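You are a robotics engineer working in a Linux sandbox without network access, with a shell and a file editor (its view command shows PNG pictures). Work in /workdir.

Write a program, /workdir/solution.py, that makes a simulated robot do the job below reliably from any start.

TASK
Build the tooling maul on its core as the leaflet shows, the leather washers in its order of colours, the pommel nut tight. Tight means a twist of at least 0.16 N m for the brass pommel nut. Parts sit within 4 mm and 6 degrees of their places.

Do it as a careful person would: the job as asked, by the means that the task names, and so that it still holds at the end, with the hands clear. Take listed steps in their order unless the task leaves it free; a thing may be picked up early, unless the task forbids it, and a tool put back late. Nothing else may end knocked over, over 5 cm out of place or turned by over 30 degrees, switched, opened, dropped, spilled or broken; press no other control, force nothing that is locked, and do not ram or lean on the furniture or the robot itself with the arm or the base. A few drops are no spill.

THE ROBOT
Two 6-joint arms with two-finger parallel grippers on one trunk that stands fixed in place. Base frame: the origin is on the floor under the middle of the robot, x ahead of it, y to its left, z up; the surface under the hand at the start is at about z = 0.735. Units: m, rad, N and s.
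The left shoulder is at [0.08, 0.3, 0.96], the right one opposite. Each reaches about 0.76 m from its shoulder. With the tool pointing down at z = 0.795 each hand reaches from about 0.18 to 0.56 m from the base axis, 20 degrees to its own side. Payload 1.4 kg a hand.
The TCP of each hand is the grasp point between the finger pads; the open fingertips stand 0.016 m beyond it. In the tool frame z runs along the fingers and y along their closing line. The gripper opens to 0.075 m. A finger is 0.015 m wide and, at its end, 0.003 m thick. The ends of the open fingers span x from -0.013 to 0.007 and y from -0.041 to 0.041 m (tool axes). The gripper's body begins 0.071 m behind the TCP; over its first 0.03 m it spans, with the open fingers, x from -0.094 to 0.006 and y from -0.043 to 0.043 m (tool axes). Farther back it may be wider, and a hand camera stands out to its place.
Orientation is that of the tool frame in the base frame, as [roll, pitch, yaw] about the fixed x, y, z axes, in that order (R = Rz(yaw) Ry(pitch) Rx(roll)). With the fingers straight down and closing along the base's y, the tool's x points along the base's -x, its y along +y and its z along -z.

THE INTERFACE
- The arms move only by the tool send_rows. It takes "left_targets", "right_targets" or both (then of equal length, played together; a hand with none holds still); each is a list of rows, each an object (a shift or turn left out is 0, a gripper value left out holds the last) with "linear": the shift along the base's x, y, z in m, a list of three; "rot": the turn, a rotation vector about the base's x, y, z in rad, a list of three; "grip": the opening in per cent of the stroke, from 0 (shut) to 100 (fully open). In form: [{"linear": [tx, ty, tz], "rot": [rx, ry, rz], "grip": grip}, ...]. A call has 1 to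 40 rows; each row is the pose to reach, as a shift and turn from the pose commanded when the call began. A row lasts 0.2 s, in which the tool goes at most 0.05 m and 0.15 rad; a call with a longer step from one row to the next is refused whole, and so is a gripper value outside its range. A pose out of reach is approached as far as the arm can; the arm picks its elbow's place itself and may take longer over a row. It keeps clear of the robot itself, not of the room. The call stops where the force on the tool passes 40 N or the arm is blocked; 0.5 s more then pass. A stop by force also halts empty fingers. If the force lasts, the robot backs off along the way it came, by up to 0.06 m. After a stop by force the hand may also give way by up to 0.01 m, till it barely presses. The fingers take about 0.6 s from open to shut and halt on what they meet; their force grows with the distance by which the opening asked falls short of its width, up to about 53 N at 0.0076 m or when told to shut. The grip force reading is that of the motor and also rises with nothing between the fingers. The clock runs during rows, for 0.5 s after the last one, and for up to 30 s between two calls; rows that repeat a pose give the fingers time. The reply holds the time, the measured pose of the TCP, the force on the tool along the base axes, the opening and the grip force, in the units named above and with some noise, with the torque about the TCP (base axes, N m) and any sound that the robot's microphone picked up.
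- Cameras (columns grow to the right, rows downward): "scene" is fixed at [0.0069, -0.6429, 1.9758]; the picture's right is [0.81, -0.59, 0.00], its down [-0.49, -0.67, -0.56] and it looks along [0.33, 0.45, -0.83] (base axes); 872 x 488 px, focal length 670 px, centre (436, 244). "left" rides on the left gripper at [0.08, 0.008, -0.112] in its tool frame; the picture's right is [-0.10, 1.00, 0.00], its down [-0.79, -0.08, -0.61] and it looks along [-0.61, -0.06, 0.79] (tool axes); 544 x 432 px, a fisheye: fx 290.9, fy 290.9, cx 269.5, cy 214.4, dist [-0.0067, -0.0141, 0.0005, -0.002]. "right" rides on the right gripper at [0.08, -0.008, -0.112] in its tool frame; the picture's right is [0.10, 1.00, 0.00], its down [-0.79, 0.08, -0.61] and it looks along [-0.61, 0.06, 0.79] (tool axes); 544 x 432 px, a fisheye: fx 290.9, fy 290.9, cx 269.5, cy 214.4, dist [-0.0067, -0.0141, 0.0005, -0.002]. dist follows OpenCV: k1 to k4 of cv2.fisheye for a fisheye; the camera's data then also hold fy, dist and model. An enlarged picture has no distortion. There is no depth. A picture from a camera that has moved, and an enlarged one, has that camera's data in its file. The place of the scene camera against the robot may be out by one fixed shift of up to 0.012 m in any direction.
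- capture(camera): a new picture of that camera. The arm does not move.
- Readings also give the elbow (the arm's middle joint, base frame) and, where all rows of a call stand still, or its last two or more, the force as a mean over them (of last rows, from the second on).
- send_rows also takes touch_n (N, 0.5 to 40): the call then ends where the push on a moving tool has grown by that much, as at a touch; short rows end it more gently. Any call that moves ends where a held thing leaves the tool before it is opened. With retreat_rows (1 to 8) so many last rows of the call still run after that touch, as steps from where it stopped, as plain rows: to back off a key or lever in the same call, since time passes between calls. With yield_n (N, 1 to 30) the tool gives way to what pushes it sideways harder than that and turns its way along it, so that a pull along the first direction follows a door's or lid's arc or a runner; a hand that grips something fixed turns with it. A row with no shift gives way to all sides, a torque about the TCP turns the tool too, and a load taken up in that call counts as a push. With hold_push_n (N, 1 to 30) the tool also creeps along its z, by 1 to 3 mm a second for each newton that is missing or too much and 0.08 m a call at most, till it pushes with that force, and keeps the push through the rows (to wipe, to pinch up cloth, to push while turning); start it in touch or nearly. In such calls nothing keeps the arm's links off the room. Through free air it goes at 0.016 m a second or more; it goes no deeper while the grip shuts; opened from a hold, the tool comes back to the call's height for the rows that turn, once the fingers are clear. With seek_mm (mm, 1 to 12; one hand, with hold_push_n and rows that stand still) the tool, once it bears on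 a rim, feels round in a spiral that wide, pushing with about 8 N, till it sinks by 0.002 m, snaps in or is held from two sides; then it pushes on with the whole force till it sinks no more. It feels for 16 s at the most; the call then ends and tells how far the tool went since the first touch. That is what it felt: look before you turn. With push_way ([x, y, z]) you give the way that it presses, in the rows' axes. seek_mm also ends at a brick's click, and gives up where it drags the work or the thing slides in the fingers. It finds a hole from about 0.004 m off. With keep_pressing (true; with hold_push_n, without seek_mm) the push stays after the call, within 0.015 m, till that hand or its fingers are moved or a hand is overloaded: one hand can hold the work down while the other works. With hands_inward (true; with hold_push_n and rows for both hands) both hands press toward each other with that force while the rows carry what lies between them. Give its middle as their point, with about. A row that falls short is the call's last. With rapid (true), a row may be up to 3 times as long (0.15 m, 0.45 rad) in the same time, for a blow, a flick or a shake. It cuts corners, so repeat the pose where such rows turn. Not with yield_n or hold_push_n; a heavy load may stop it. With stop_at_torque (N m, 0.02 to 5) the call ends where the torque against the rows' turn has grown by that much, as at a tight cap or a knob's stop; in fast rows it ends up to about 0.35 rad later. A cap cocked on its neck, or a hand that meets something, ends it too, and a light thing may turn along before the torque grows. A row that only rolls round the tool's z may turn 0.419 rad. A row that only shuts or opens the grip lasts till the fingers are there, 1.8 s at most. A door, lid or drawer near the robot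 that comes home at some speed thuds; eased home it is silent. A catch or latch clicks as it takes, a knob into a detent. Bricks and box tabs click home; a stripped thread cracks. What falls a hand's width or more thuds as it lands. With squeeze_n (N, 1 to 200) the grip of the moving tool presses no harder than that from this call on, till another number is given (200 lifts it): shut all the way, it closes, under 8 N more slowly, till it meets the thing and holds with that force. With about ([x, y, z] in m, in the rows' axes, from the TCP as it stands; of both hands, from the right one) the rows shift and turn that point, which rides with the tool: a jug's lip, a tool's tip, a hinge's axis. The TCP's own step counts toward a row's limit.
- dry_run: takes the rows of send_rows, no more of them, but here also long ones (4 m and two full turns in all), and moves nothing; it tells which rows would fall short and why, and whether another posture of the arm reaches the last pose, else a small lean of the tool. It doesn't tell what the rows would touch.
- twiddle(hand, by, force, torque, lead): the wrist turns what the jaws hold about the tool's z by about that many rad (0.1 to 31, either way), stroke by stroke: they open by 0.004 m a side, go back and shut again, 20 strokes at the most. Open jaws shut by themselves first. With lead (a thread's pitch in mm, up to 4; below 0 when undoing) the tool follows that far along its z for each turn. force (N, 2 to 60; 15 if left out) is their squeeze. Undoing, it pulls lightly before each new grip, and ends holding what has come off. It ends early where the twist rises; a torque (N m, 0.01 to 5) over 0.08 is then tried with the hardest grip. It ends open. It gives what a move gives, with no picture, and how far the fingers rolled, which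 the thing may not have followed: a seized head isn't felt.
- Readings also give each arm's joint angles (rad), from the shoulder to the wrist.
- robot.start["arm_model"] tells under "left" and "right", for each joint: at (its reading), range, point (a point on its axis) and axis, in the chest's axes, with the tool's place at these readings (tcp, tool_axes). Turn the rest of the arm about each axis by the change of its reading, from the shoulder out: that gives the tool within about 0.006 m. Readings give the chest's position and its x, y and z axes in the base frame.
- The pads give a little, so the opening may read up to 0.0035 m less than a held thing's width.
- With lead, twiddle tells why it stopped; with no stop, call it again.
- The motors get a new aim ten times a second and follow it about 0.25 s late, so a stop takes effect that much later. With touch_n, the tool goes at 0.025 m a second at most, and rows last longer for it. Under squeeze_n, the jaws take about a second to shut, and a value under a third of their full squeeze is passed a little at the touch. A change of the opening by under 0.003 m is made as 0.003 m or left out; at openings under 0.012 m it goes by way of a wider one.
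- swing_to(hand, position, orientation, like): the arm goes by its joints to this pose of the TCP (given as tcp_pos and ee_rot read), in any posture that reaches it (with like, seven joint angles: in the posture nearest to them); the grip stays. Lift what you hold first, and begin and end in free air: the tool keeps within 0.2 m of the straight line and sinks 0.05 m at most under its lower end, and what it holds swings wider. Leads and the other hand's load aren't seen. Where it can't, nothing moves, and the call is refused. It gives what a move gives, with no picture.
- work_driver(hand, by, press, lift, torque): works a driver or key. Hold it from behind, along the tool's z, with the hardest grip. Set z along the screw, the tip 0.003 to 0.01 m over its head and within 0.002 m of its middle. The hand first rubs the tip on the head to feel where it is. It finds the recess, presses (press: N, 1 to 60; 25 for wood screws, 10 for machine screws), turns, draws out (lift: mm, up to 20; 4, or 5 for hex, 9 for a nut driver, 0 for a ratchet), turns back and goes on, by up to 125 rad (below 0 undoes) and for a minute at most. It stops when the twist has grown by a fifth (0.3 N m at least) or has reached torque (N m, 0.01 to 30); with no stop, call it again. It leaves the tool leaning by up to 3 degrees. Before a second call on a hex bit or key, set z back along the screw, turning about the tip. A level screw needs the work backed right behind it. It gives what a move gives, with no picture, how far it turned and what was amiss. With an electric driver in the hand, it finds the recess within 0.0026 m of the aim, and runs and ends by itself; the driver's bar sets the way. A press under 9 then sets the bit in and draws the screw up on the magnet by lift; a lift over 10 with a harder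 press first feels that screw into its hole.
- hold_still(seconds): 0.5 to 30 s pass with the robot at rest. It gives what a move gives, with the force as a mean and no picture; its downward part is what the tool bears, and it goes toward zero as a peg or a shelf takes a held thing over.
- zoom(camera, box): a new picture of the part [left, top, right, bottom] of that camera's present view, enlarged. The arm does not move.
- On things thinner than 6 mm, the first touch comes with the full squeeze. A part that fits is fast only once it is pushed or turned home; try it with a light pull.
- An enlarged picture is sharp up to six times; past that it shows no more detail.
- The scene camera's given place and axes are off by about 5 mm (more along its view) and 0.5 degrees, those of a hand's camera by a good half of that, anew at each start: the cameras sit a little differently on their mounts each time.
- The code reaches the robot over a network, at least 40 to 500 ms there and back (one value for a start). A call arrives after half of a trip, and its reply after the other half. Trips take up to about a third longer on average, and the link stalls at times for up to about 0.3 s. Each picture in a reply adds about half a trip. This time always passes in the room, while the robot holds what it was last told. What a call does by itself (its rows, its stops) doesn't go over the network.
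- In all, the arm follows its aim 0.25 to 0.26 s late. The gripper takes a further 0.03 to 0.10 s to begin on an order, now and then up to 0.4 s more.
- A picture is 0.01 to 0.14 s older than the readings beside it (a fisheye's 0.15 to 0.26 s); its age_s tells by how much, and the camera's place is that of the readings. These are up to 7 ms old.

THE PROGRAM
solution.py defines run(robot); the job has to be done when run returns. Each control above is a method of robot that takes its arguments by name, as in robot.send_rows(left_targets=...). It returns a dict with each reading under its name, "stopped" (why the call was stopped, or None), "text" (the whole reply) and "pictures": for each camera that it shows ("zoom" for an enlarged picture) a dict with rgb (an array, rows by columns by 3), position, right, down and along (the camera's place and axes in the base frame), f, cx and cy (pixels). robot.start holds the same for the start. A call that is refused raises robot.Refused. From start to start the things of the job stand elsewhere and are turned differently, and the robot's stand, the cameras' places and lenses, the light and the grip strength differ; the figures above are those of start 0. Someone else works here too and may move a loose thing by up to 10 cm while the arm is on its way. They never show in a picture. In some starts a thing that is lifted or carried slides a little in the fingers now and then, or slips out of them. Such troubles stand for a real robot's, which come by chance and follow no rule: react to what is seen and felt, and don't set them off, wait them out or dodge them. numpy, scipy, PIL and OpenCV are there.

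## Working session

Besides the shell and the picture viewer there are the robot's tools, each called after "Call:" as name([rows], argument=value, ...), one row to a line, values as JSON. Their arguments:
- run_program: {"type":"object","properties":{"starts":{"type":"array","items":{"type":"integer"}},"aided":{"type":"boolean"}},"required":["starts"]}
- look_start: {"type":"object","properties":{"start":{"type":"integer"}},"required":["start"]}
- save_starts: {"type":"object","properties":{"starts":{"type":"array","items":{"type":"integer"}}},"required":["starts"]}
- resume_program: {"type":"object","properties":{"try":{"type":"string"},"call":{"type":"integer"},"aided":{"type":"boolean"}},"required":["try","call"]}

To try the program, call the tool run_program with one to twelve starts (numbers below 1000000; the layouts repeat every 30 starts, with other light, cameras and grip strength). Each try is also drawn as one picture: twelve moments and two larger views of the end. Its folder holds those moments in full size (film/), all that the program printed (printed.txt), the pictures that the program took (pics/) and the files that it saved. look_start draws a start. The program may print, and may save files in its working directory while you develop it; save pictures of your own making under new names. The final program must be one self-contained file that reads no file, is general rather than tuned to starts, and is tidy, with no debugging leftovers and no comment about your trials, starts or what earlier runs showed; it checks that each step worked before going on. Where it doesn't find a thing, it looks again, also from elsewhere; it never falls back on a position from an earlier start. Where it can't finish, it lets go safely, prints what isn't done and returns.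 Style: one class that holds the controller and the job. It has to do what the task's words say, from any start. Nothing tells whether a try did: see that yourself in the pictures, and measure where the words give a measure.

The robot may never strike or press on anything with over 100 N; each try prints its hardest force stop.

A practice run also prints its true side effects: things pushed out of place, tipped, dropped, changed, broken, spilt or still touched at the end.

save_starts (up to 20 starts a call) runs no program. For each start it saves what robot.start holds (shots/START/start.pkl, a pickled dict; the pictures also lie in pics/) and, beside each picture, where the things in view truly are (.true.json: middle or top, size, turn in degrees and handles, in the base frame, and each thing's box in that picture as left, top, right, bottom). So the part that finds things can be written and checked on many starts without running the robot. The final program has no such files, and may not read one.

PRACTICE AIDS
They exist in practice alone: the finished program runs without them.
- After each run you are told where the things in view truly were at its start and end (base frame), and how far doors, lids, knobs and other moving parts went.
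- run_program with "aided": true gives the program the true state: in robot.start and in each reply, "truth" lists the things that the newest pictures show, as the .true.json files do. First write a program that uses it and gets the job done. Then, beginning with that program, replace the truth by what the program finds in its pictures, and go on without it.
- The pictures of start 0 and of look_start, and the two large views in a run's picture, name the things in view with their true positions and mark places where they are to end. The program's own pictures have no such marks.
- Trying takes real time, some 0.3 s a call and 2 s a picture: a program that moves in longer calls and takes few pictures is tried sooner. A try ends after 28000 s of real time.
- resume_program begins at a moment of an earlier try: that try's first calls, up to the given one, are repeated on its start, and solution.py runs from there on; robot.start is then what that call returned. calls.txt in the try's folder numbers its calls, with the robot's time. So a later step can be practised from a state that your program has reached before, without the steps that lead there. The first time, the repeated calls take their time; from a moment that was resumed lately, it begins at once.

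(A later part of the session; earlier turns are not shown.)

Call:
resume_program(try="012_start6", call=230)

```text
start 6: the program ran to its end; ended at 95 s after 10 calls; force stops 0; side effects: maul head is still touched; picture: runs/014_start6/film.png
truly, at the start (base frame, m): cream maul head middle [0.476, 0.082, 0.777], turned -59.0 degrees; brass guard middle [0.624, -0.181, 0.75], turned 149.0 degrees; black leather washer middle [0.351, -0.134, 0.748], turned -22.0 degrees; burgundy leather washer middle [0.573, -0.381, 0.748], turned 137.0 degrees; tan leather washer middle [0.489, 0.32, 0.748], turned 23.0 degrees; tan leather washer middle [0.548, -0.242, 0.748], turned 158.0 degrees; tan leather washer middle [0.478, -0.123, 0.748], turned -13.0 degrees; burgundy leather washer middle [0.34, -0.289, 0.748], turned -103.0 degrees; black leather washer middle [0.582, -0.086, 0.748], turned 132.0 degrees; tan leather washer middle [0.578, -0.028, 0.748], turned 66.0 degrees; tan leather washer middle [0.48, 0.225, 0.748], turned 163.0 degrees; black leather washer middle [0.363, -0.228, 0.748], turned -142.0 degrees; burgundy leather washer middle [0.637, -0.303, 0.748], turned 179.0 degrees; tan leather washer middle [0.647, 0.232, 0.748], turned 178.0 degrees; tan leather washer middle [0.518, -0.319, 0.748], turned 60.0 degrees; tan leather washer middle [0.353, 0.168, 0.748], turned -48.0 degrees
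truly, at the end (base frame, m): cream maul head middle [0.473, 0.078, 0.813], turned -59.0 degrees; brass guard middle [0.624, -0.181, 0.75], turned 150.0 degrees; black leather washer middle [0.351, -0.134, 0.748], turned -22.0 degrees; burgundy leather washer middle [0.573, -0.381, 0.748], turned 137.0 degrees; tan leather washer middle [0.489, 0.32, 0.748], turned 23.0 degrees; tan leather washer middle [0.548, -0.242, 0.748], turned 158.0 degrees; tan leather washer middle [0.478, -0.123, 0.748], turned -12.0 degrees; burgundy leather washer middle [0.34, -0.289, 0.748], turned -103.0 degrees; black leather washer middle [0.582, -0.086, 0.748], turned 132.0 degrees; tan leather washer middle [0.578, -0.028, 0.748], turned 67.0 degrees; tan leather washer middle [0.48, 0.225, 0.748], turned 163.0 degrees; black leather washer middle [0.363, -0.228, 0.748], turned -142.0 degrees; burgundy leather washer middle [0.637, -0.303, 0.748], turned 179.0 degrees; tan leather washer middle [0.647, 0.232, 0.748], turned 178.0 degrees; tan leather washer middle [0.518, -0.319, 0.748], turned 60.0 degrees; tan leather washer middle [0.353, 0.168, 0.748], turned -48.0 degrees
968, in guarded
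    try: f()
         ~^^
  File "solution.py", line 977, in job
    b.pick(part,plan); b.thread(plan.arm); LOG('cpu',time.process_time())
    ~~~~~~^^^^^^^^^^^
  File "solution.py", line 830, in pick
    raise Trouble(f"the {part.name} slipped")
<run_path>.Trouble: the head slipped
```

```bash
cd /workdir && wc -l src/* dev/* && cat src/a_head.py src/b_geometry.py
```

```text
   73 src/a_head.py
  167 src/b_geometry.py
  190 src/c_vision.py
  479 src/d_job.py
   29 dev/cal2.py
   35 dev/calib_study.py
   22 dev/dbg.py
   22 dev/det_study.py
   26 dev/dims.py
   39 dev/dims2.py
   25 dev/finger_study.py
   10 dev/lib.py
   13 dev/mat_study.py
   33 dev/model_study.py
   11 dev/t_hand.py
    8 dev/t_pick.py
   18 dev/t_survey.py
   61 dev/tail_common.py
  178 dev/vis.py
 1439 total
"""Builds the tooling maul on its core: head, guard, leather washers and the pommel nut.

Poses are 4 x 4 frames in the base frame. The arms' readings are off by unknown joint offsets,
which the program works out from the parts that lie flat on the mat; all else uses the poses
so corrected. Parts are found by laying their outlines on the edges in enlarged pictures.
"""
from types import SimpleNamespace as Rec

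import cv2
import numpy as np
from scipy.optimize import least_squares
from scipy.spatial.transform import Rotation

UP = np.array([0.0, 0.0, 1.0])
TABLE_Z = 0.735
MAT_Z = TABLE_Z + 0.009
JOINTS = [0, 1, 3, 4, 5, 6]
STROKE = 0.075
HOVER = 0.045

HALF_HANDLE = ["black", "burgundy", "tan", "tan", "tan", "burgundy", "black", "tan"]
LEAFLET = ["head", "guard", *HALF_HANDLE, *HALF_HANDLE[::-1], "nut"]
LEATHERS = ("black", "burgundy", "tan")

# log R/G and log G/B of each part's top
COLOURS = {"black": (0.08, 0.11), "burgundy": (0.63, 0.13), "tan": (0.38, 0.75),
           "guard": (0.22, 0.75), "nut": (0.27, 0.82), "head": (0.1, 0.18), "stand": (0.1, 0.12)}


def shape(profile, creases=(), rings=()):
    """A turned part, from (radius, height over its middle) pairs in mm."""
    profile = np.array(profile) * 1e-3
    return Rec(profile=profile, creases=np.reshape(creases, (-1, 2)) * 1e-3, rings=np.reshape(rings, (-1, 2)) * 1e-3,
               radius=profile[:, 0].max(), foot=-profile[0, 1], top=profile[-1, 1], reach=np.hypot(*profile.T).max())


SHAPES = {
    "washer": shape([(16.15, -4), (16.75, -3.4), (16.75, 3.4), (16.15, 4)], [(16.75, 3.4)], [(6.43, 3.4)]),
    "guard": shape([(23, -6), (24, -5), (24, 1.9), (16.8, 6)], [(24, 1.9)], [(16.8, 6), (6.47, 5.6)]),
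    "head": shape([(25.5, -33), (27.5, -31), (27.5, 31), (25.5, 33)], [(27.5, 31)], [(6.4, 32.6)]),
    "nut": shape([(17.2, -11), (18, -10.2), (18, 4.9), (16.8, 6.2), (10, 9.4), (4, 10.7)], [(17.4, 5.6)]),
    "stand": shape([(51.5, -9.7), (51.5, 8.7), (50.5, 9.7)], rings=[(25, 14.4)]),
}
FLANGE_TOP = 0.0241
CORE_TOP = 0.2475
CORE_RADII = np.array([(-20, 6), (-17, 4.8), (-2, 4.8), (0, 3.8)]).T * 1e-3  # by height from the tip

# The outer edge of a finger as its hand's camera sees it: x, distance from the pad, z.
FINGER_EDGE = np.array([(6, 0.3, 16.5), (6, 2.2, 16.4), (6, 3.2, 14.8), (6, 7.5, -10.5), (6, 16.3, -32.4)]) * 1e-3

# Balls that fill a finger (x, distance from the pad, z, radius) and the rest of a hand (x, y, z, radius).
FINGER_BALLS = np.array([(3.5, 1.5, 14, 2.2), (-1.5, 1.5, 14, 2.2), (-1, 2, 4, 6.5), (-3, 4, -12, 10), (-16, 2, -8, 8),
                         (-7, 8, -30, 14), (-32, 4, -26, 11), (-10, 12, -54, 17), (-48, 7, -48, 17),
                         (-72, 8, -57, 14), (-90, 8, -60, 12)]) * 1e-3
HAND_BALLS = np.array([*((x, y, -86, 20) for x in (-76, -44, -12) for y in (-25, 0, 25)), (-44, 0, -125, 36),
                       (-44, 0, -170, 36), (5, 0, -118, 9), (30, 0, -118, 9), (55, 0, -118, 9), (87, 0, -119, 19)]) * 1e-3
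PALM = 0.066

# Per kind of part: the point of the pads (x, z) that goes on its axis, and that point's height over its foot;
# the tool's best tilt, the squeeze (N) and the room beside it between the open fingers.
GRIPS = {"washer": Rec(pad=(0.0035, 0.014), height=0.003, tilt=0.78, squeeze=20, spare=0.007),
         "guard": Rec(pad=(0.0035, 0.014), height=0.003, tilt=0.78, squeeze=35, spare=0.007),
         "nut": Rec(pad=(0.002, 0.011), height=0.008, tilt=0.85, squeeze=25, spare=0.007),
         "head": Rec(pad=(-0.002, 0.005), height=0.045, tilt=1.1, squeeze=45, spare=0.01)}

# What to look for in a wide picture: the shapes, the height and radii of their rims, and how many at most.
CLUES = [(("guard",), 0.009, (0.0065, 0.017, 0.024), 1), (("guard", "washer", "nut"), 0.007, (0.0065, 0.017), 14),
         (("guard", "washer", "nut"), 0.012, (0.018,), 2), (("head",), 0.066, (0.0065, 0.026), 2), (("stand",), 0.022, (0.025, 0.05), 1)]

# Poses of the left hand for looking over the mat (x, y, z, yaw, tilt); the right hand mirrors them.
LOOKOUTS = [(0.33, 0.3, 0.93, 0.0, 0.2), (0.33, 0.25, 0.93, -1.0, 0.2), (0.33, 0.3, 0.87, -0.4, 0.55),
            (0.5, 0.3, 0.9, -0.5, 0.25), (0.38, 0.14, 0.98, -0.6, 0.3), (0.45, 0.36, 0.88, 0.4, 0.3)]


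def unit(v):
    return v / np.linalg.norm(v, axis=-1, keepdims=True)


def length(v):
    return np.linalg.norm(v, axis=-1)


def angle(a, b):
    return np.arccos(np.clip((unit(a) * unit(b)).sum(-1), -1, 1))


def turn(vector):
    return Rotation.from_rotvec(vector).as_matrix()


def rotvec(R):
    return Rotation.from_matrix(R).as_rotvec()


def frame(R=np.eye(3), p=(0, 0, 0)):
    T = np.zeros((*np.broadcast_shapes(np.shape(R)[:-2], np.shape(p)[:-1]), 4, 4))
    T[..., :3, :3], T[..., :3, 3], T[..., 3, 3] = R, p, 1
    return T


def apply(T, p):
    return (T[..., :3, :3] @ np.asarray(p)[..., None])[..., 0] + T[..., :3, 3]


def inverse(T):
    return np.linalg.inv(T)


def shifted(T, by):
    return frame(p=by) @ T


def difference(A, B):
    """The shift and the turn that take frame B to frame A."""
    return A[..., :3, 3] - B[..., :3, 3], rotvec(A[..., :3, :3] @ B[..., :3, :3].swapaxes(-1, -2))


def between(A, B, step):
    """Frames from A (left out) to B, at most step metres and 3.3 step radians apart."""
    shift, spin = difference(B, A)
    n = int(max(length(shift), length(spin) / 3.3) / step) + 1
    share = np.arange(1, n + 1)[:, None] / n
    return frame(turn(share * spin) @ A[:3, :3], A[:3, 3] + share * shift)


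def thinned(poses, step):
    """Some of a row of frames, the last among them, about step metres or 3.3 step radians apart."""
    shift, spin = difference(poses[1:], poses[:-1])
    way = np.r_[0, np.cumsum(np.maximum(length(shift), length(spin) / 3.3))]
    kept = [len(poses) - 1]
    while kept[-1] > 0:
        kept.append(min(np.searchsorted(way, way[kept[-1]] - step), kept[-1] - 1))
    return poses[kept[::-1]]


def seat(centre, axis, yaw):
    """The frame of a turned part, z along its axis and x roughly along the heading yaw."""
    lean = np.cross(UP, axis)
    lean = lean / (length(lean) + 1e-12) * angle(UP, axis)
    return frame(turn(lean) @ turn(np.multiply.outer(yaw, UP)), centre)


def pointing(tilt):
    """The tool's axes with the fingers down, leant forward along x by tilt."""
    return turn(np.multiply.outer(np.pi - tilt, [0, 1, 0]))


def circle(centre, axis, radius, n):
    t = np.linspace(0, 2 * np.pi, n, endpoint=False)
    return apply(seat(centre, axis, t), [radius, 0, 0])


def leanings(most):
    """Directions about 0.3 rad apart, up to this far from the vertical."""
    rings = [circle(np.cos(t) * UP, UP, np.sin(t), int(20 * np.sin(t)) + 1) for t in np.arange(0, most + 0.01, 0.26)]
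    return np.vstack(rings)


def chain(arm, q):
    """For rows of joint angles: the tool's frames, and the joints' points and axes."""
    T, points, axes = frame(p=np.zeros((len(q), 3))), [], []
    for point, axis, by in zip(arm.points, arm.axes, (q - arm.at).T):
        points.append(apply(T, point))
        axes.append(T[:, :3, :3] @ axis)
        R = turn(np.outer(by, axis))
        T = T @ frame(R, point - R @ point)
    return T @ arm.tool, np.stack(points, 1), np.stack(axes, 1)


def posture(arm, poses):
    """The joint readings at these true poses, and whether each pose is within reach."""
    low, high = (arm.limits + [0.04, -0.04]).T
    poses = shifted(poses, -base_shift(arm, arm.offsets))
    q = np.tile(arm.at, (len(poses), 1))
    q[:, 0] = -bearing(arm, poses[:, :3, 3])
    for _ in range(40):
        T, points, axes = chain(arm, q + arm.offsets[:6])
        shift, spin = difference(poses, T)
        error = np.c_[shift, 0.2 * spin]
        if length(error).max() < 1e-5:
            break
        J = np.concatenate([np.cross(axes, T[:, None, :3, 3] - points), 0.2 * axes], axis=2)
        step = np.linalg.solve(J @ J.swapaxes(1, 2) + 1e-4 * np.eye(6), J @ error[..., None])[..., 0]
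        q = np.clip(q + step / np.maximum(np.abs(step).max(1, keepdims=True) / 0.4, 1), low, high)
    return q, length(error) < 3e-4


def bearing(arm, p):
    out = p - arm.points[0]
    return np.arctan2(out[..., 1], out[..., 0])


def base_shift(arm, offsets):
    """An arm's offsets are those of its six joints, and that of the tool's place in the starting posture."""
    return offsets[6:] + arm.tool[:3, 3] - chain(arm, arm.at[None] + offsets[:6])[0][0, :3, 3]


def correction(arm, q, offsets):
    """What takes a frame as it is read at these joint angles to where it truly is."""
    rows = np.atleast_2d(q)
    true = shifted(chain(arm, rows + offsets[:6])[0], base_shift(arm, offsets))
    return (true @ inverse(chain(arm, rows)[0])).reshape(*np.shape(q)[:-1], 4, 4)


def tool_poses(arm, q):
    """Where the tool truly is at rows of joint readings."""
    return shifted(chain(arm, q + arm.offsets[:6])[0], base_shift(arm, arm.offsets))


def arm_balls(arm, q, opening):
    """For rows of joint readings, the centres of balls that fill the arm and what it holds; and their radii."""
    finger = FINGER_BALLS + [0, opening / 2, 0, 0]
    balls = [finger, finger * [1, -1, 1, 1], HAND_BALLS]
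    if arm.load:
        balls.append([*inverse(arm.load.hold)[:3, 3], arm.load.form.reach])
    balls = np.vstack(balls)
    tools, joints, axes = chain(arm, q + arm.offsets[:6])
    forearm = np.linspace(joints[:, 2], joints[:, 3], 8, axis=1)
    motor = joints[:, 4:5] + 0.03 * axes[:, 4:5]
    centres = np.concatenate([apply(tools[:, None], balls[:, :3]), forearm, motor], axis=1)
    return centres + base_shift(arm, arm.offsets), np.r_[balls[:, 3], [0.042] * 9]


def planned_hold(kind, tilts):
    """The tool's frames in the frame of a part that it holds at these tilts."""
    grip, R = GRIPS[kind], pointing(tilts)
    return frame(R, UP * (grip.height - SHAPES[kind].foot) - R @ [grip.pad[0], 0, grip.pad[1]])


def hold_of(part, tool):
    """The tool's frame in that frame of a part whose y lies along the fingers' closing line."""
    hold = inverse(seat(part.centre, part.axis, 0.0)) @ tool
    return frame(turn(UP * np.arctan2(hold[0, 1], hold[1, 1]))) @ hold


def distance_outside(*overs):
    """The distance from a box or post, given by how far a point lies beyond each of its faces."""
    overs = np.stack(np.broadcast_arrays(*overs), -1)
    return length(np.maximum(overs, 0)) + np.minimum(overs.max(-1), 0)
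```

```bash
cd /workdir && cat src/c_vision.py
```

```text
def camera_frame(picture):
    return frame(turn(rotvec(np.c_[picture["right"], picture["down"], picture["along"]])), picture["position"])


def view_of(picture, pose):
    """A picture with its lens, taken from this pose."""
    return Rec(img=cv2.GaussianBlur(picture["rgb"].astype(np.float32), (0, 0), 0.7), pos=pose[:3, 3].copy(),
               R=pose[:3, :3], f=picture["f"], c=np.array([picture["cx"], picture["cy"]]),
               dist=picture["dist"] if picture.get("model") == "fisheye" else None)


def project(view, X):
    q = (X - view.pos) @ view.R
    if view.dist is None:
        return view.c + view.f * q[..., :2] / np.maximum(q[..., 2:], 1e-3)
    r = length(q[..., :2])[..., None] + 1e-12
    t = np.minimum(np.arctan2(r, q[..., 2:]), 1.5)
    return view.c + view.f * t * np.polyval([*view.dist[::-1], 1], t * t) * q[..., :2] / r


def inside(view, uv, border=2):
    return ((uv > border) & (uv < np.array(view.img.shape[1::-1]) - border)).all(-1)


def sample(view, uv):
    grid = (uv.reshape(len(uv), -1, 2) - 0.5).astype(np.float32)
    values = cv2.remap(view.img, grid, None, cv2.INTER_LINEAR, borderMode=cv2.BORDER_REPLICATE)
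    return values.reshape(*uv.shape[:-1], 3)


def chroma(rgb):
    return -np.diff(np.log(rgb + 1.0), axis=-1)


def ring_colour(view, centre, axis, radius):
    return np.median(sample(view, project(view, circle(centre, axis, radius, 32))), axis=0)


def at_height(eye, point, z):
    """Where the line of sight through a point meets the level z."""
    return eye + (point - eye) * (z - eye[2]) / (point[2] - eye[2])


def outline(form, centre, axis, eye, n):
    """n points on a turned part's silhouette and visible rims, and the edges' directions there."""
    height = (eye - centre) @ axis
    out = eye - centre - height * axis
    rho = length(out) + 1e-9
    ex = out / rho
    ey = np.cross(axis, ex)
    prof = form.profile
    step = np.diff(prof, axis=0)
    facing = np.arccos(np.clip((prof[:-1, 0] + step[:, 0] * (height - prof[:-1, 1]) / step[:, 1]) / rho, -1, 1))
    facing = np.r_[np.pi * (height < prof[0, 1]), facing, np.pi * (height > prof[-1, 1])]
    keys = np.c_[np.repeat(prof, 2, axis=0), np.repeat(facing, 2)[1:-1]]
    pieces = [(a, b) for a, b in zip(keys, keys[1:]) if a[2] != b[2] or 0 < a[2] < np.pi]
    if height - form.top > 0.1 * rho:
        pieces += [([r, z, 0], [r, z, np.arccos(min(r / rho, 1))]) for r, z in form.creases]
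        pieces += [([r, z, 0], [r, z, np.pi]) for r, z in form.rings]
    first, last = np.array(pieces).transpose(1, 0, 2)
    span = last - first
    ends = np.cumsum(length(span * np.c_[np.ones((len(span), 2)), first[:, 0]]))
    where = np.interp((np.arange(n // 2) + 0.5) / (n // 2) * ends[-1], np.r_[0, ends], np.arange(len(ends) + 1))
    i = where.astype(int)
    r, z, t = np.tile(first[i] + span[i] * (where - i)[:, None], (2, 1)).T[:, :, None]
    dr, dz, dt = np.tile(span[i], (2, 1)).T[:, :, None]
    side = np.repeat([1, -1], n // 2)[:, None]
    radial = np.cos(t) * ex + side * np.sin(t) * ey
    around = side * np.cos(t) * ey - np.sin(t) * ex
    return centre + z * axis + r * radial, unit(dz * axis + dr * radial + r * dt * around)


def finger_outline(opening):
    """Points on the outer edges of both fingers in the tool frame, and the edges' directions there."""
    pieces = list(zip(FINGER_EDGE, FINGER_EDGE[1:], (8, 2, 20, 12)))
    points = np.vstack([np.linspace(a, b, n + 2)[1:-1] for a, b, n in pieces]) + [0, opening / 2, 0]
    tangents = np.vstack([np.tile(unit(b - a), (n, 1)) for a, b, n in pieces])
    return np.vstack([points, points * [1, -1, 1]]), np.vstack([tangents, tangents * [1, -1, 1]])


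def edge_field(rgb):
    """Per pixel, the cosine and sine of twice the direction across an edge, fading where there is none."""
    tone = cv2.GaussianBlur(np.sqrt(rgb + 8), (0, 0), 0.7)
    gx, gy = (cv2.Sobel(tone, -1, *d, scale=0.25) for d in ((1, 0), (0, 1)))
    field = np.dstack([(gx * gx - gy * gy).sum(2), 2 * (gx * gy).sum(2)])
    return field / ((gx * gx + gy * gy).sum(2, keepdims=True) + 1.0)


def ring_peaks(view, z, radii, count, cell=0.0015):
    """The places on the level z, round the camera, where circles of these radii show best."""
    steps = np.arange(-0.36, 0.36, cell)
    plane = np.dstack([*np.meshgrid(steps + view.pos[0] + 0.15, steps + view.pos[1]), np.full((len(steps),) * 2, z)])
    uv = project(view, plane)
    field = edge_field(sample(view, uv)) * inside(view, uv)[..., None]
    n = int(max(radii) * 1.3 / cell) + 2
    ky, kx = np.mgrid[-n:n + 1, -n:n + 1] * cell
    ring = sum(np.exp(-0.5 * ((np.hypot(kx, ky) - r) / (0.0008 + 0.05 * r)) ** 2) for r in radii)
    twice = 2 * np.arctan2(ky, kx)
    answer = sum(cv2.filter2D(field[..., i], -1, ring * wave(twice)) for i, wave in enumerate((np.cos, np.sin)))
    i, j = np.nonzero((answer == cv2.dilate(answer, np.ones((n, n)))) & (answer > 0.15 * ring.sum()))
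    best = np.argsort(-answer[i, j])[:count]
    return plane[i[best], j[best]]


def slide(view, outlines, doubt, cell=0.0008):
    """How well each outline lies on edges when slid across the picture by up to doubt, and its best shift."""
    metres = (outlines[0][0].mean(0) - view.pos) @ view.R[:, 2] / view.f
    scale, reach = metres / cell, int(doubt / cell)
    field = edge_field(cv2.resize(view.img, None, fx=scale, fy=scale, interpolation=cv2.INTER_AREA))
    field = np.pad(cv2.GaussianBlur(field, (0, 0), 0.7), ((2 * reach + 1,) * 2,) * 2 + ((0, 0),))
    windows = np.lib.stride_tricks.sliding_window_view(field, (2 * reach + 1,) * 2, axis=(0, 1))
    answers = []
    for points, tangents in outlines:
        uv = project(view, points)
        along = project(view, points + 1e-5 * tangents) - uv
        twice = 2 * np.arctan2(along[:, 0], -along[:, 1])
        col, row = np.clip((uv * scale).astype(int) + reach + 1, 0, np.array(windows.shape[1::-1]) - 1).T
        answers.append(np.einsum("nkij,kn->ij", windows[row, col], [np.cos(twice), np.sin(twice)]))
    answers = np.reshape(answers, (len(outlines), -1))
    row, col = np.divmod(answers.argmax(1), 2 * reach + 1)
    return answers.max(1), np.c_[col - reach, row - reach] @ view.R[:, :2].T * cell


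def find_edges(view, points, tangents, moves, doubt):
    """Across each point, the three strongest edges within doubt: their offsets (in doubts) and strengths,
    and how far each of the moves takes the point that way."""
    uv = project(view, points)
    normal = unit(project(view, points + 1e-5 * tangents) - uv + 1e-12)[:, ::-1] * [1, -1]
    reach = max(int(doubt * view.f / length(points.mean(0) - view.pos)), 3)
    k = np.arange(-reach - 2.0, reach + 3)
    along = np.c_[[-1, 0, 1]] * (normal[:, ::-1] * [-1, 1])[:, None, None]
    tone = np.sqrt(sample(view, uv[:, None, None] + k[:, None, None] * normal[:, None, None] + along).mean(2) + 8)
    slope = length(tone[:, 2:] - tone[:, :-2])
    mid = slope[:, 1:-1]
    peaks = np.where((mid >= slope[:, 2:]) & (mid > slope[:, :-2]), mid, 0)
    row, i = np.arange(len(uv))[:, None], np.argsort(-peaks, axis=1)[:, :3]
    a, b, c = slope[row, i], slope[row, i + 1], slope[row, i + 2]
    offset = k[i + 2] + np.clip(0.5 * (a - c) / np.minimum(a - 2 * b + c, -1e-6), -0.5, 0.5)
    J = np.array([((project(view, points + 1e-6 * m) - uv) * normal).sum(1) * 1e6 for m in moves]).T
    return offset / reach, np.minimum(peaks[row, i], 1) * inside(view, uv)[:, None], J / reach


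def snap(edges, slack):
    """The mix of moves that best lays the points on their edges, and the share of points that fit."""
    offset, strength, J = map(np.vstack, zip(*edges))
    x, row = np.zeros(len(slack)), np.arange(len(J))
    for _ in range(6):
        weight = strength / (1 + (4 * (offset - (J @ x)[:, None])) ** 2) ** 2
        best = weight.argmax(1)
        weight = weight[row, best]
        A = J.T @ (weight[:, None] * J) + np.diag((0.5 / np.array(slack)) ** 2)
        x = np.linalg.solve(A, J.T @ (weight * offset[row, best]))
    return x, weight.mean()


def narrowing(doubt):
    return np.geomspace(doubt, 0.0004, 7)


def fit_part(views, form, centre, axis, doubt=0.003, slack=0.01, lean=0.15):
    """Refines the pose of a turned part, known to about doubt, by its edges in one or more views."""
    for reach in narrowing(doubt):
        across = seat(centre, axis, 0.0)[:3, :2].T
        edges = []
        for view in views:
            points, tangents = outline(form, centre, axis, view.pos, 120)
            moves = [*np.eye(3), *(np.cross(w, points - centre) for w in across)]
            edges.append(find_edges(view, points, tangents, moves, reach))
        x, score = snap(edges, [slack] * 3 + [lean] * 2)
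        centre, axis = centre + x[:3], turn(x[3:] @ across) @ axis
    return Rec(centre=centre, axis=axis, score=score)


def find_part(view, form, guesses, doubt):
    """The pose of a turned part, from guesses (centre, axis) of which one is right to about doubt.

    The first guess is the likeliest, and is always tried."""
    scores, shifts = slide(view, [outline(form, *guess, view.pos, 64) for guess in guesses], doubt)
    tried = dict.fromkeys([0, *np.argsort(-scores)[:2]])
    fits = [fit_part([view], form, guesses[i][0] + shifts[i], guesses[i][1]) for i in tried]
    return max(fits, key=lambda fit: fit.score)


def shows_hole(view, form, fit):
    radius, height = form.rings[-1]
    points = circle(fit.centre + height * fit.axis, fit.axis, radius, 32)
    offset, strength, _ = find_edges(view, points, unit(np.cross(fit.axis, points - fit.centre)), [UP], 0.0008)
    return (strength * (np.abs(offset) < 0.6)).max(1).mean() > 0.4
```

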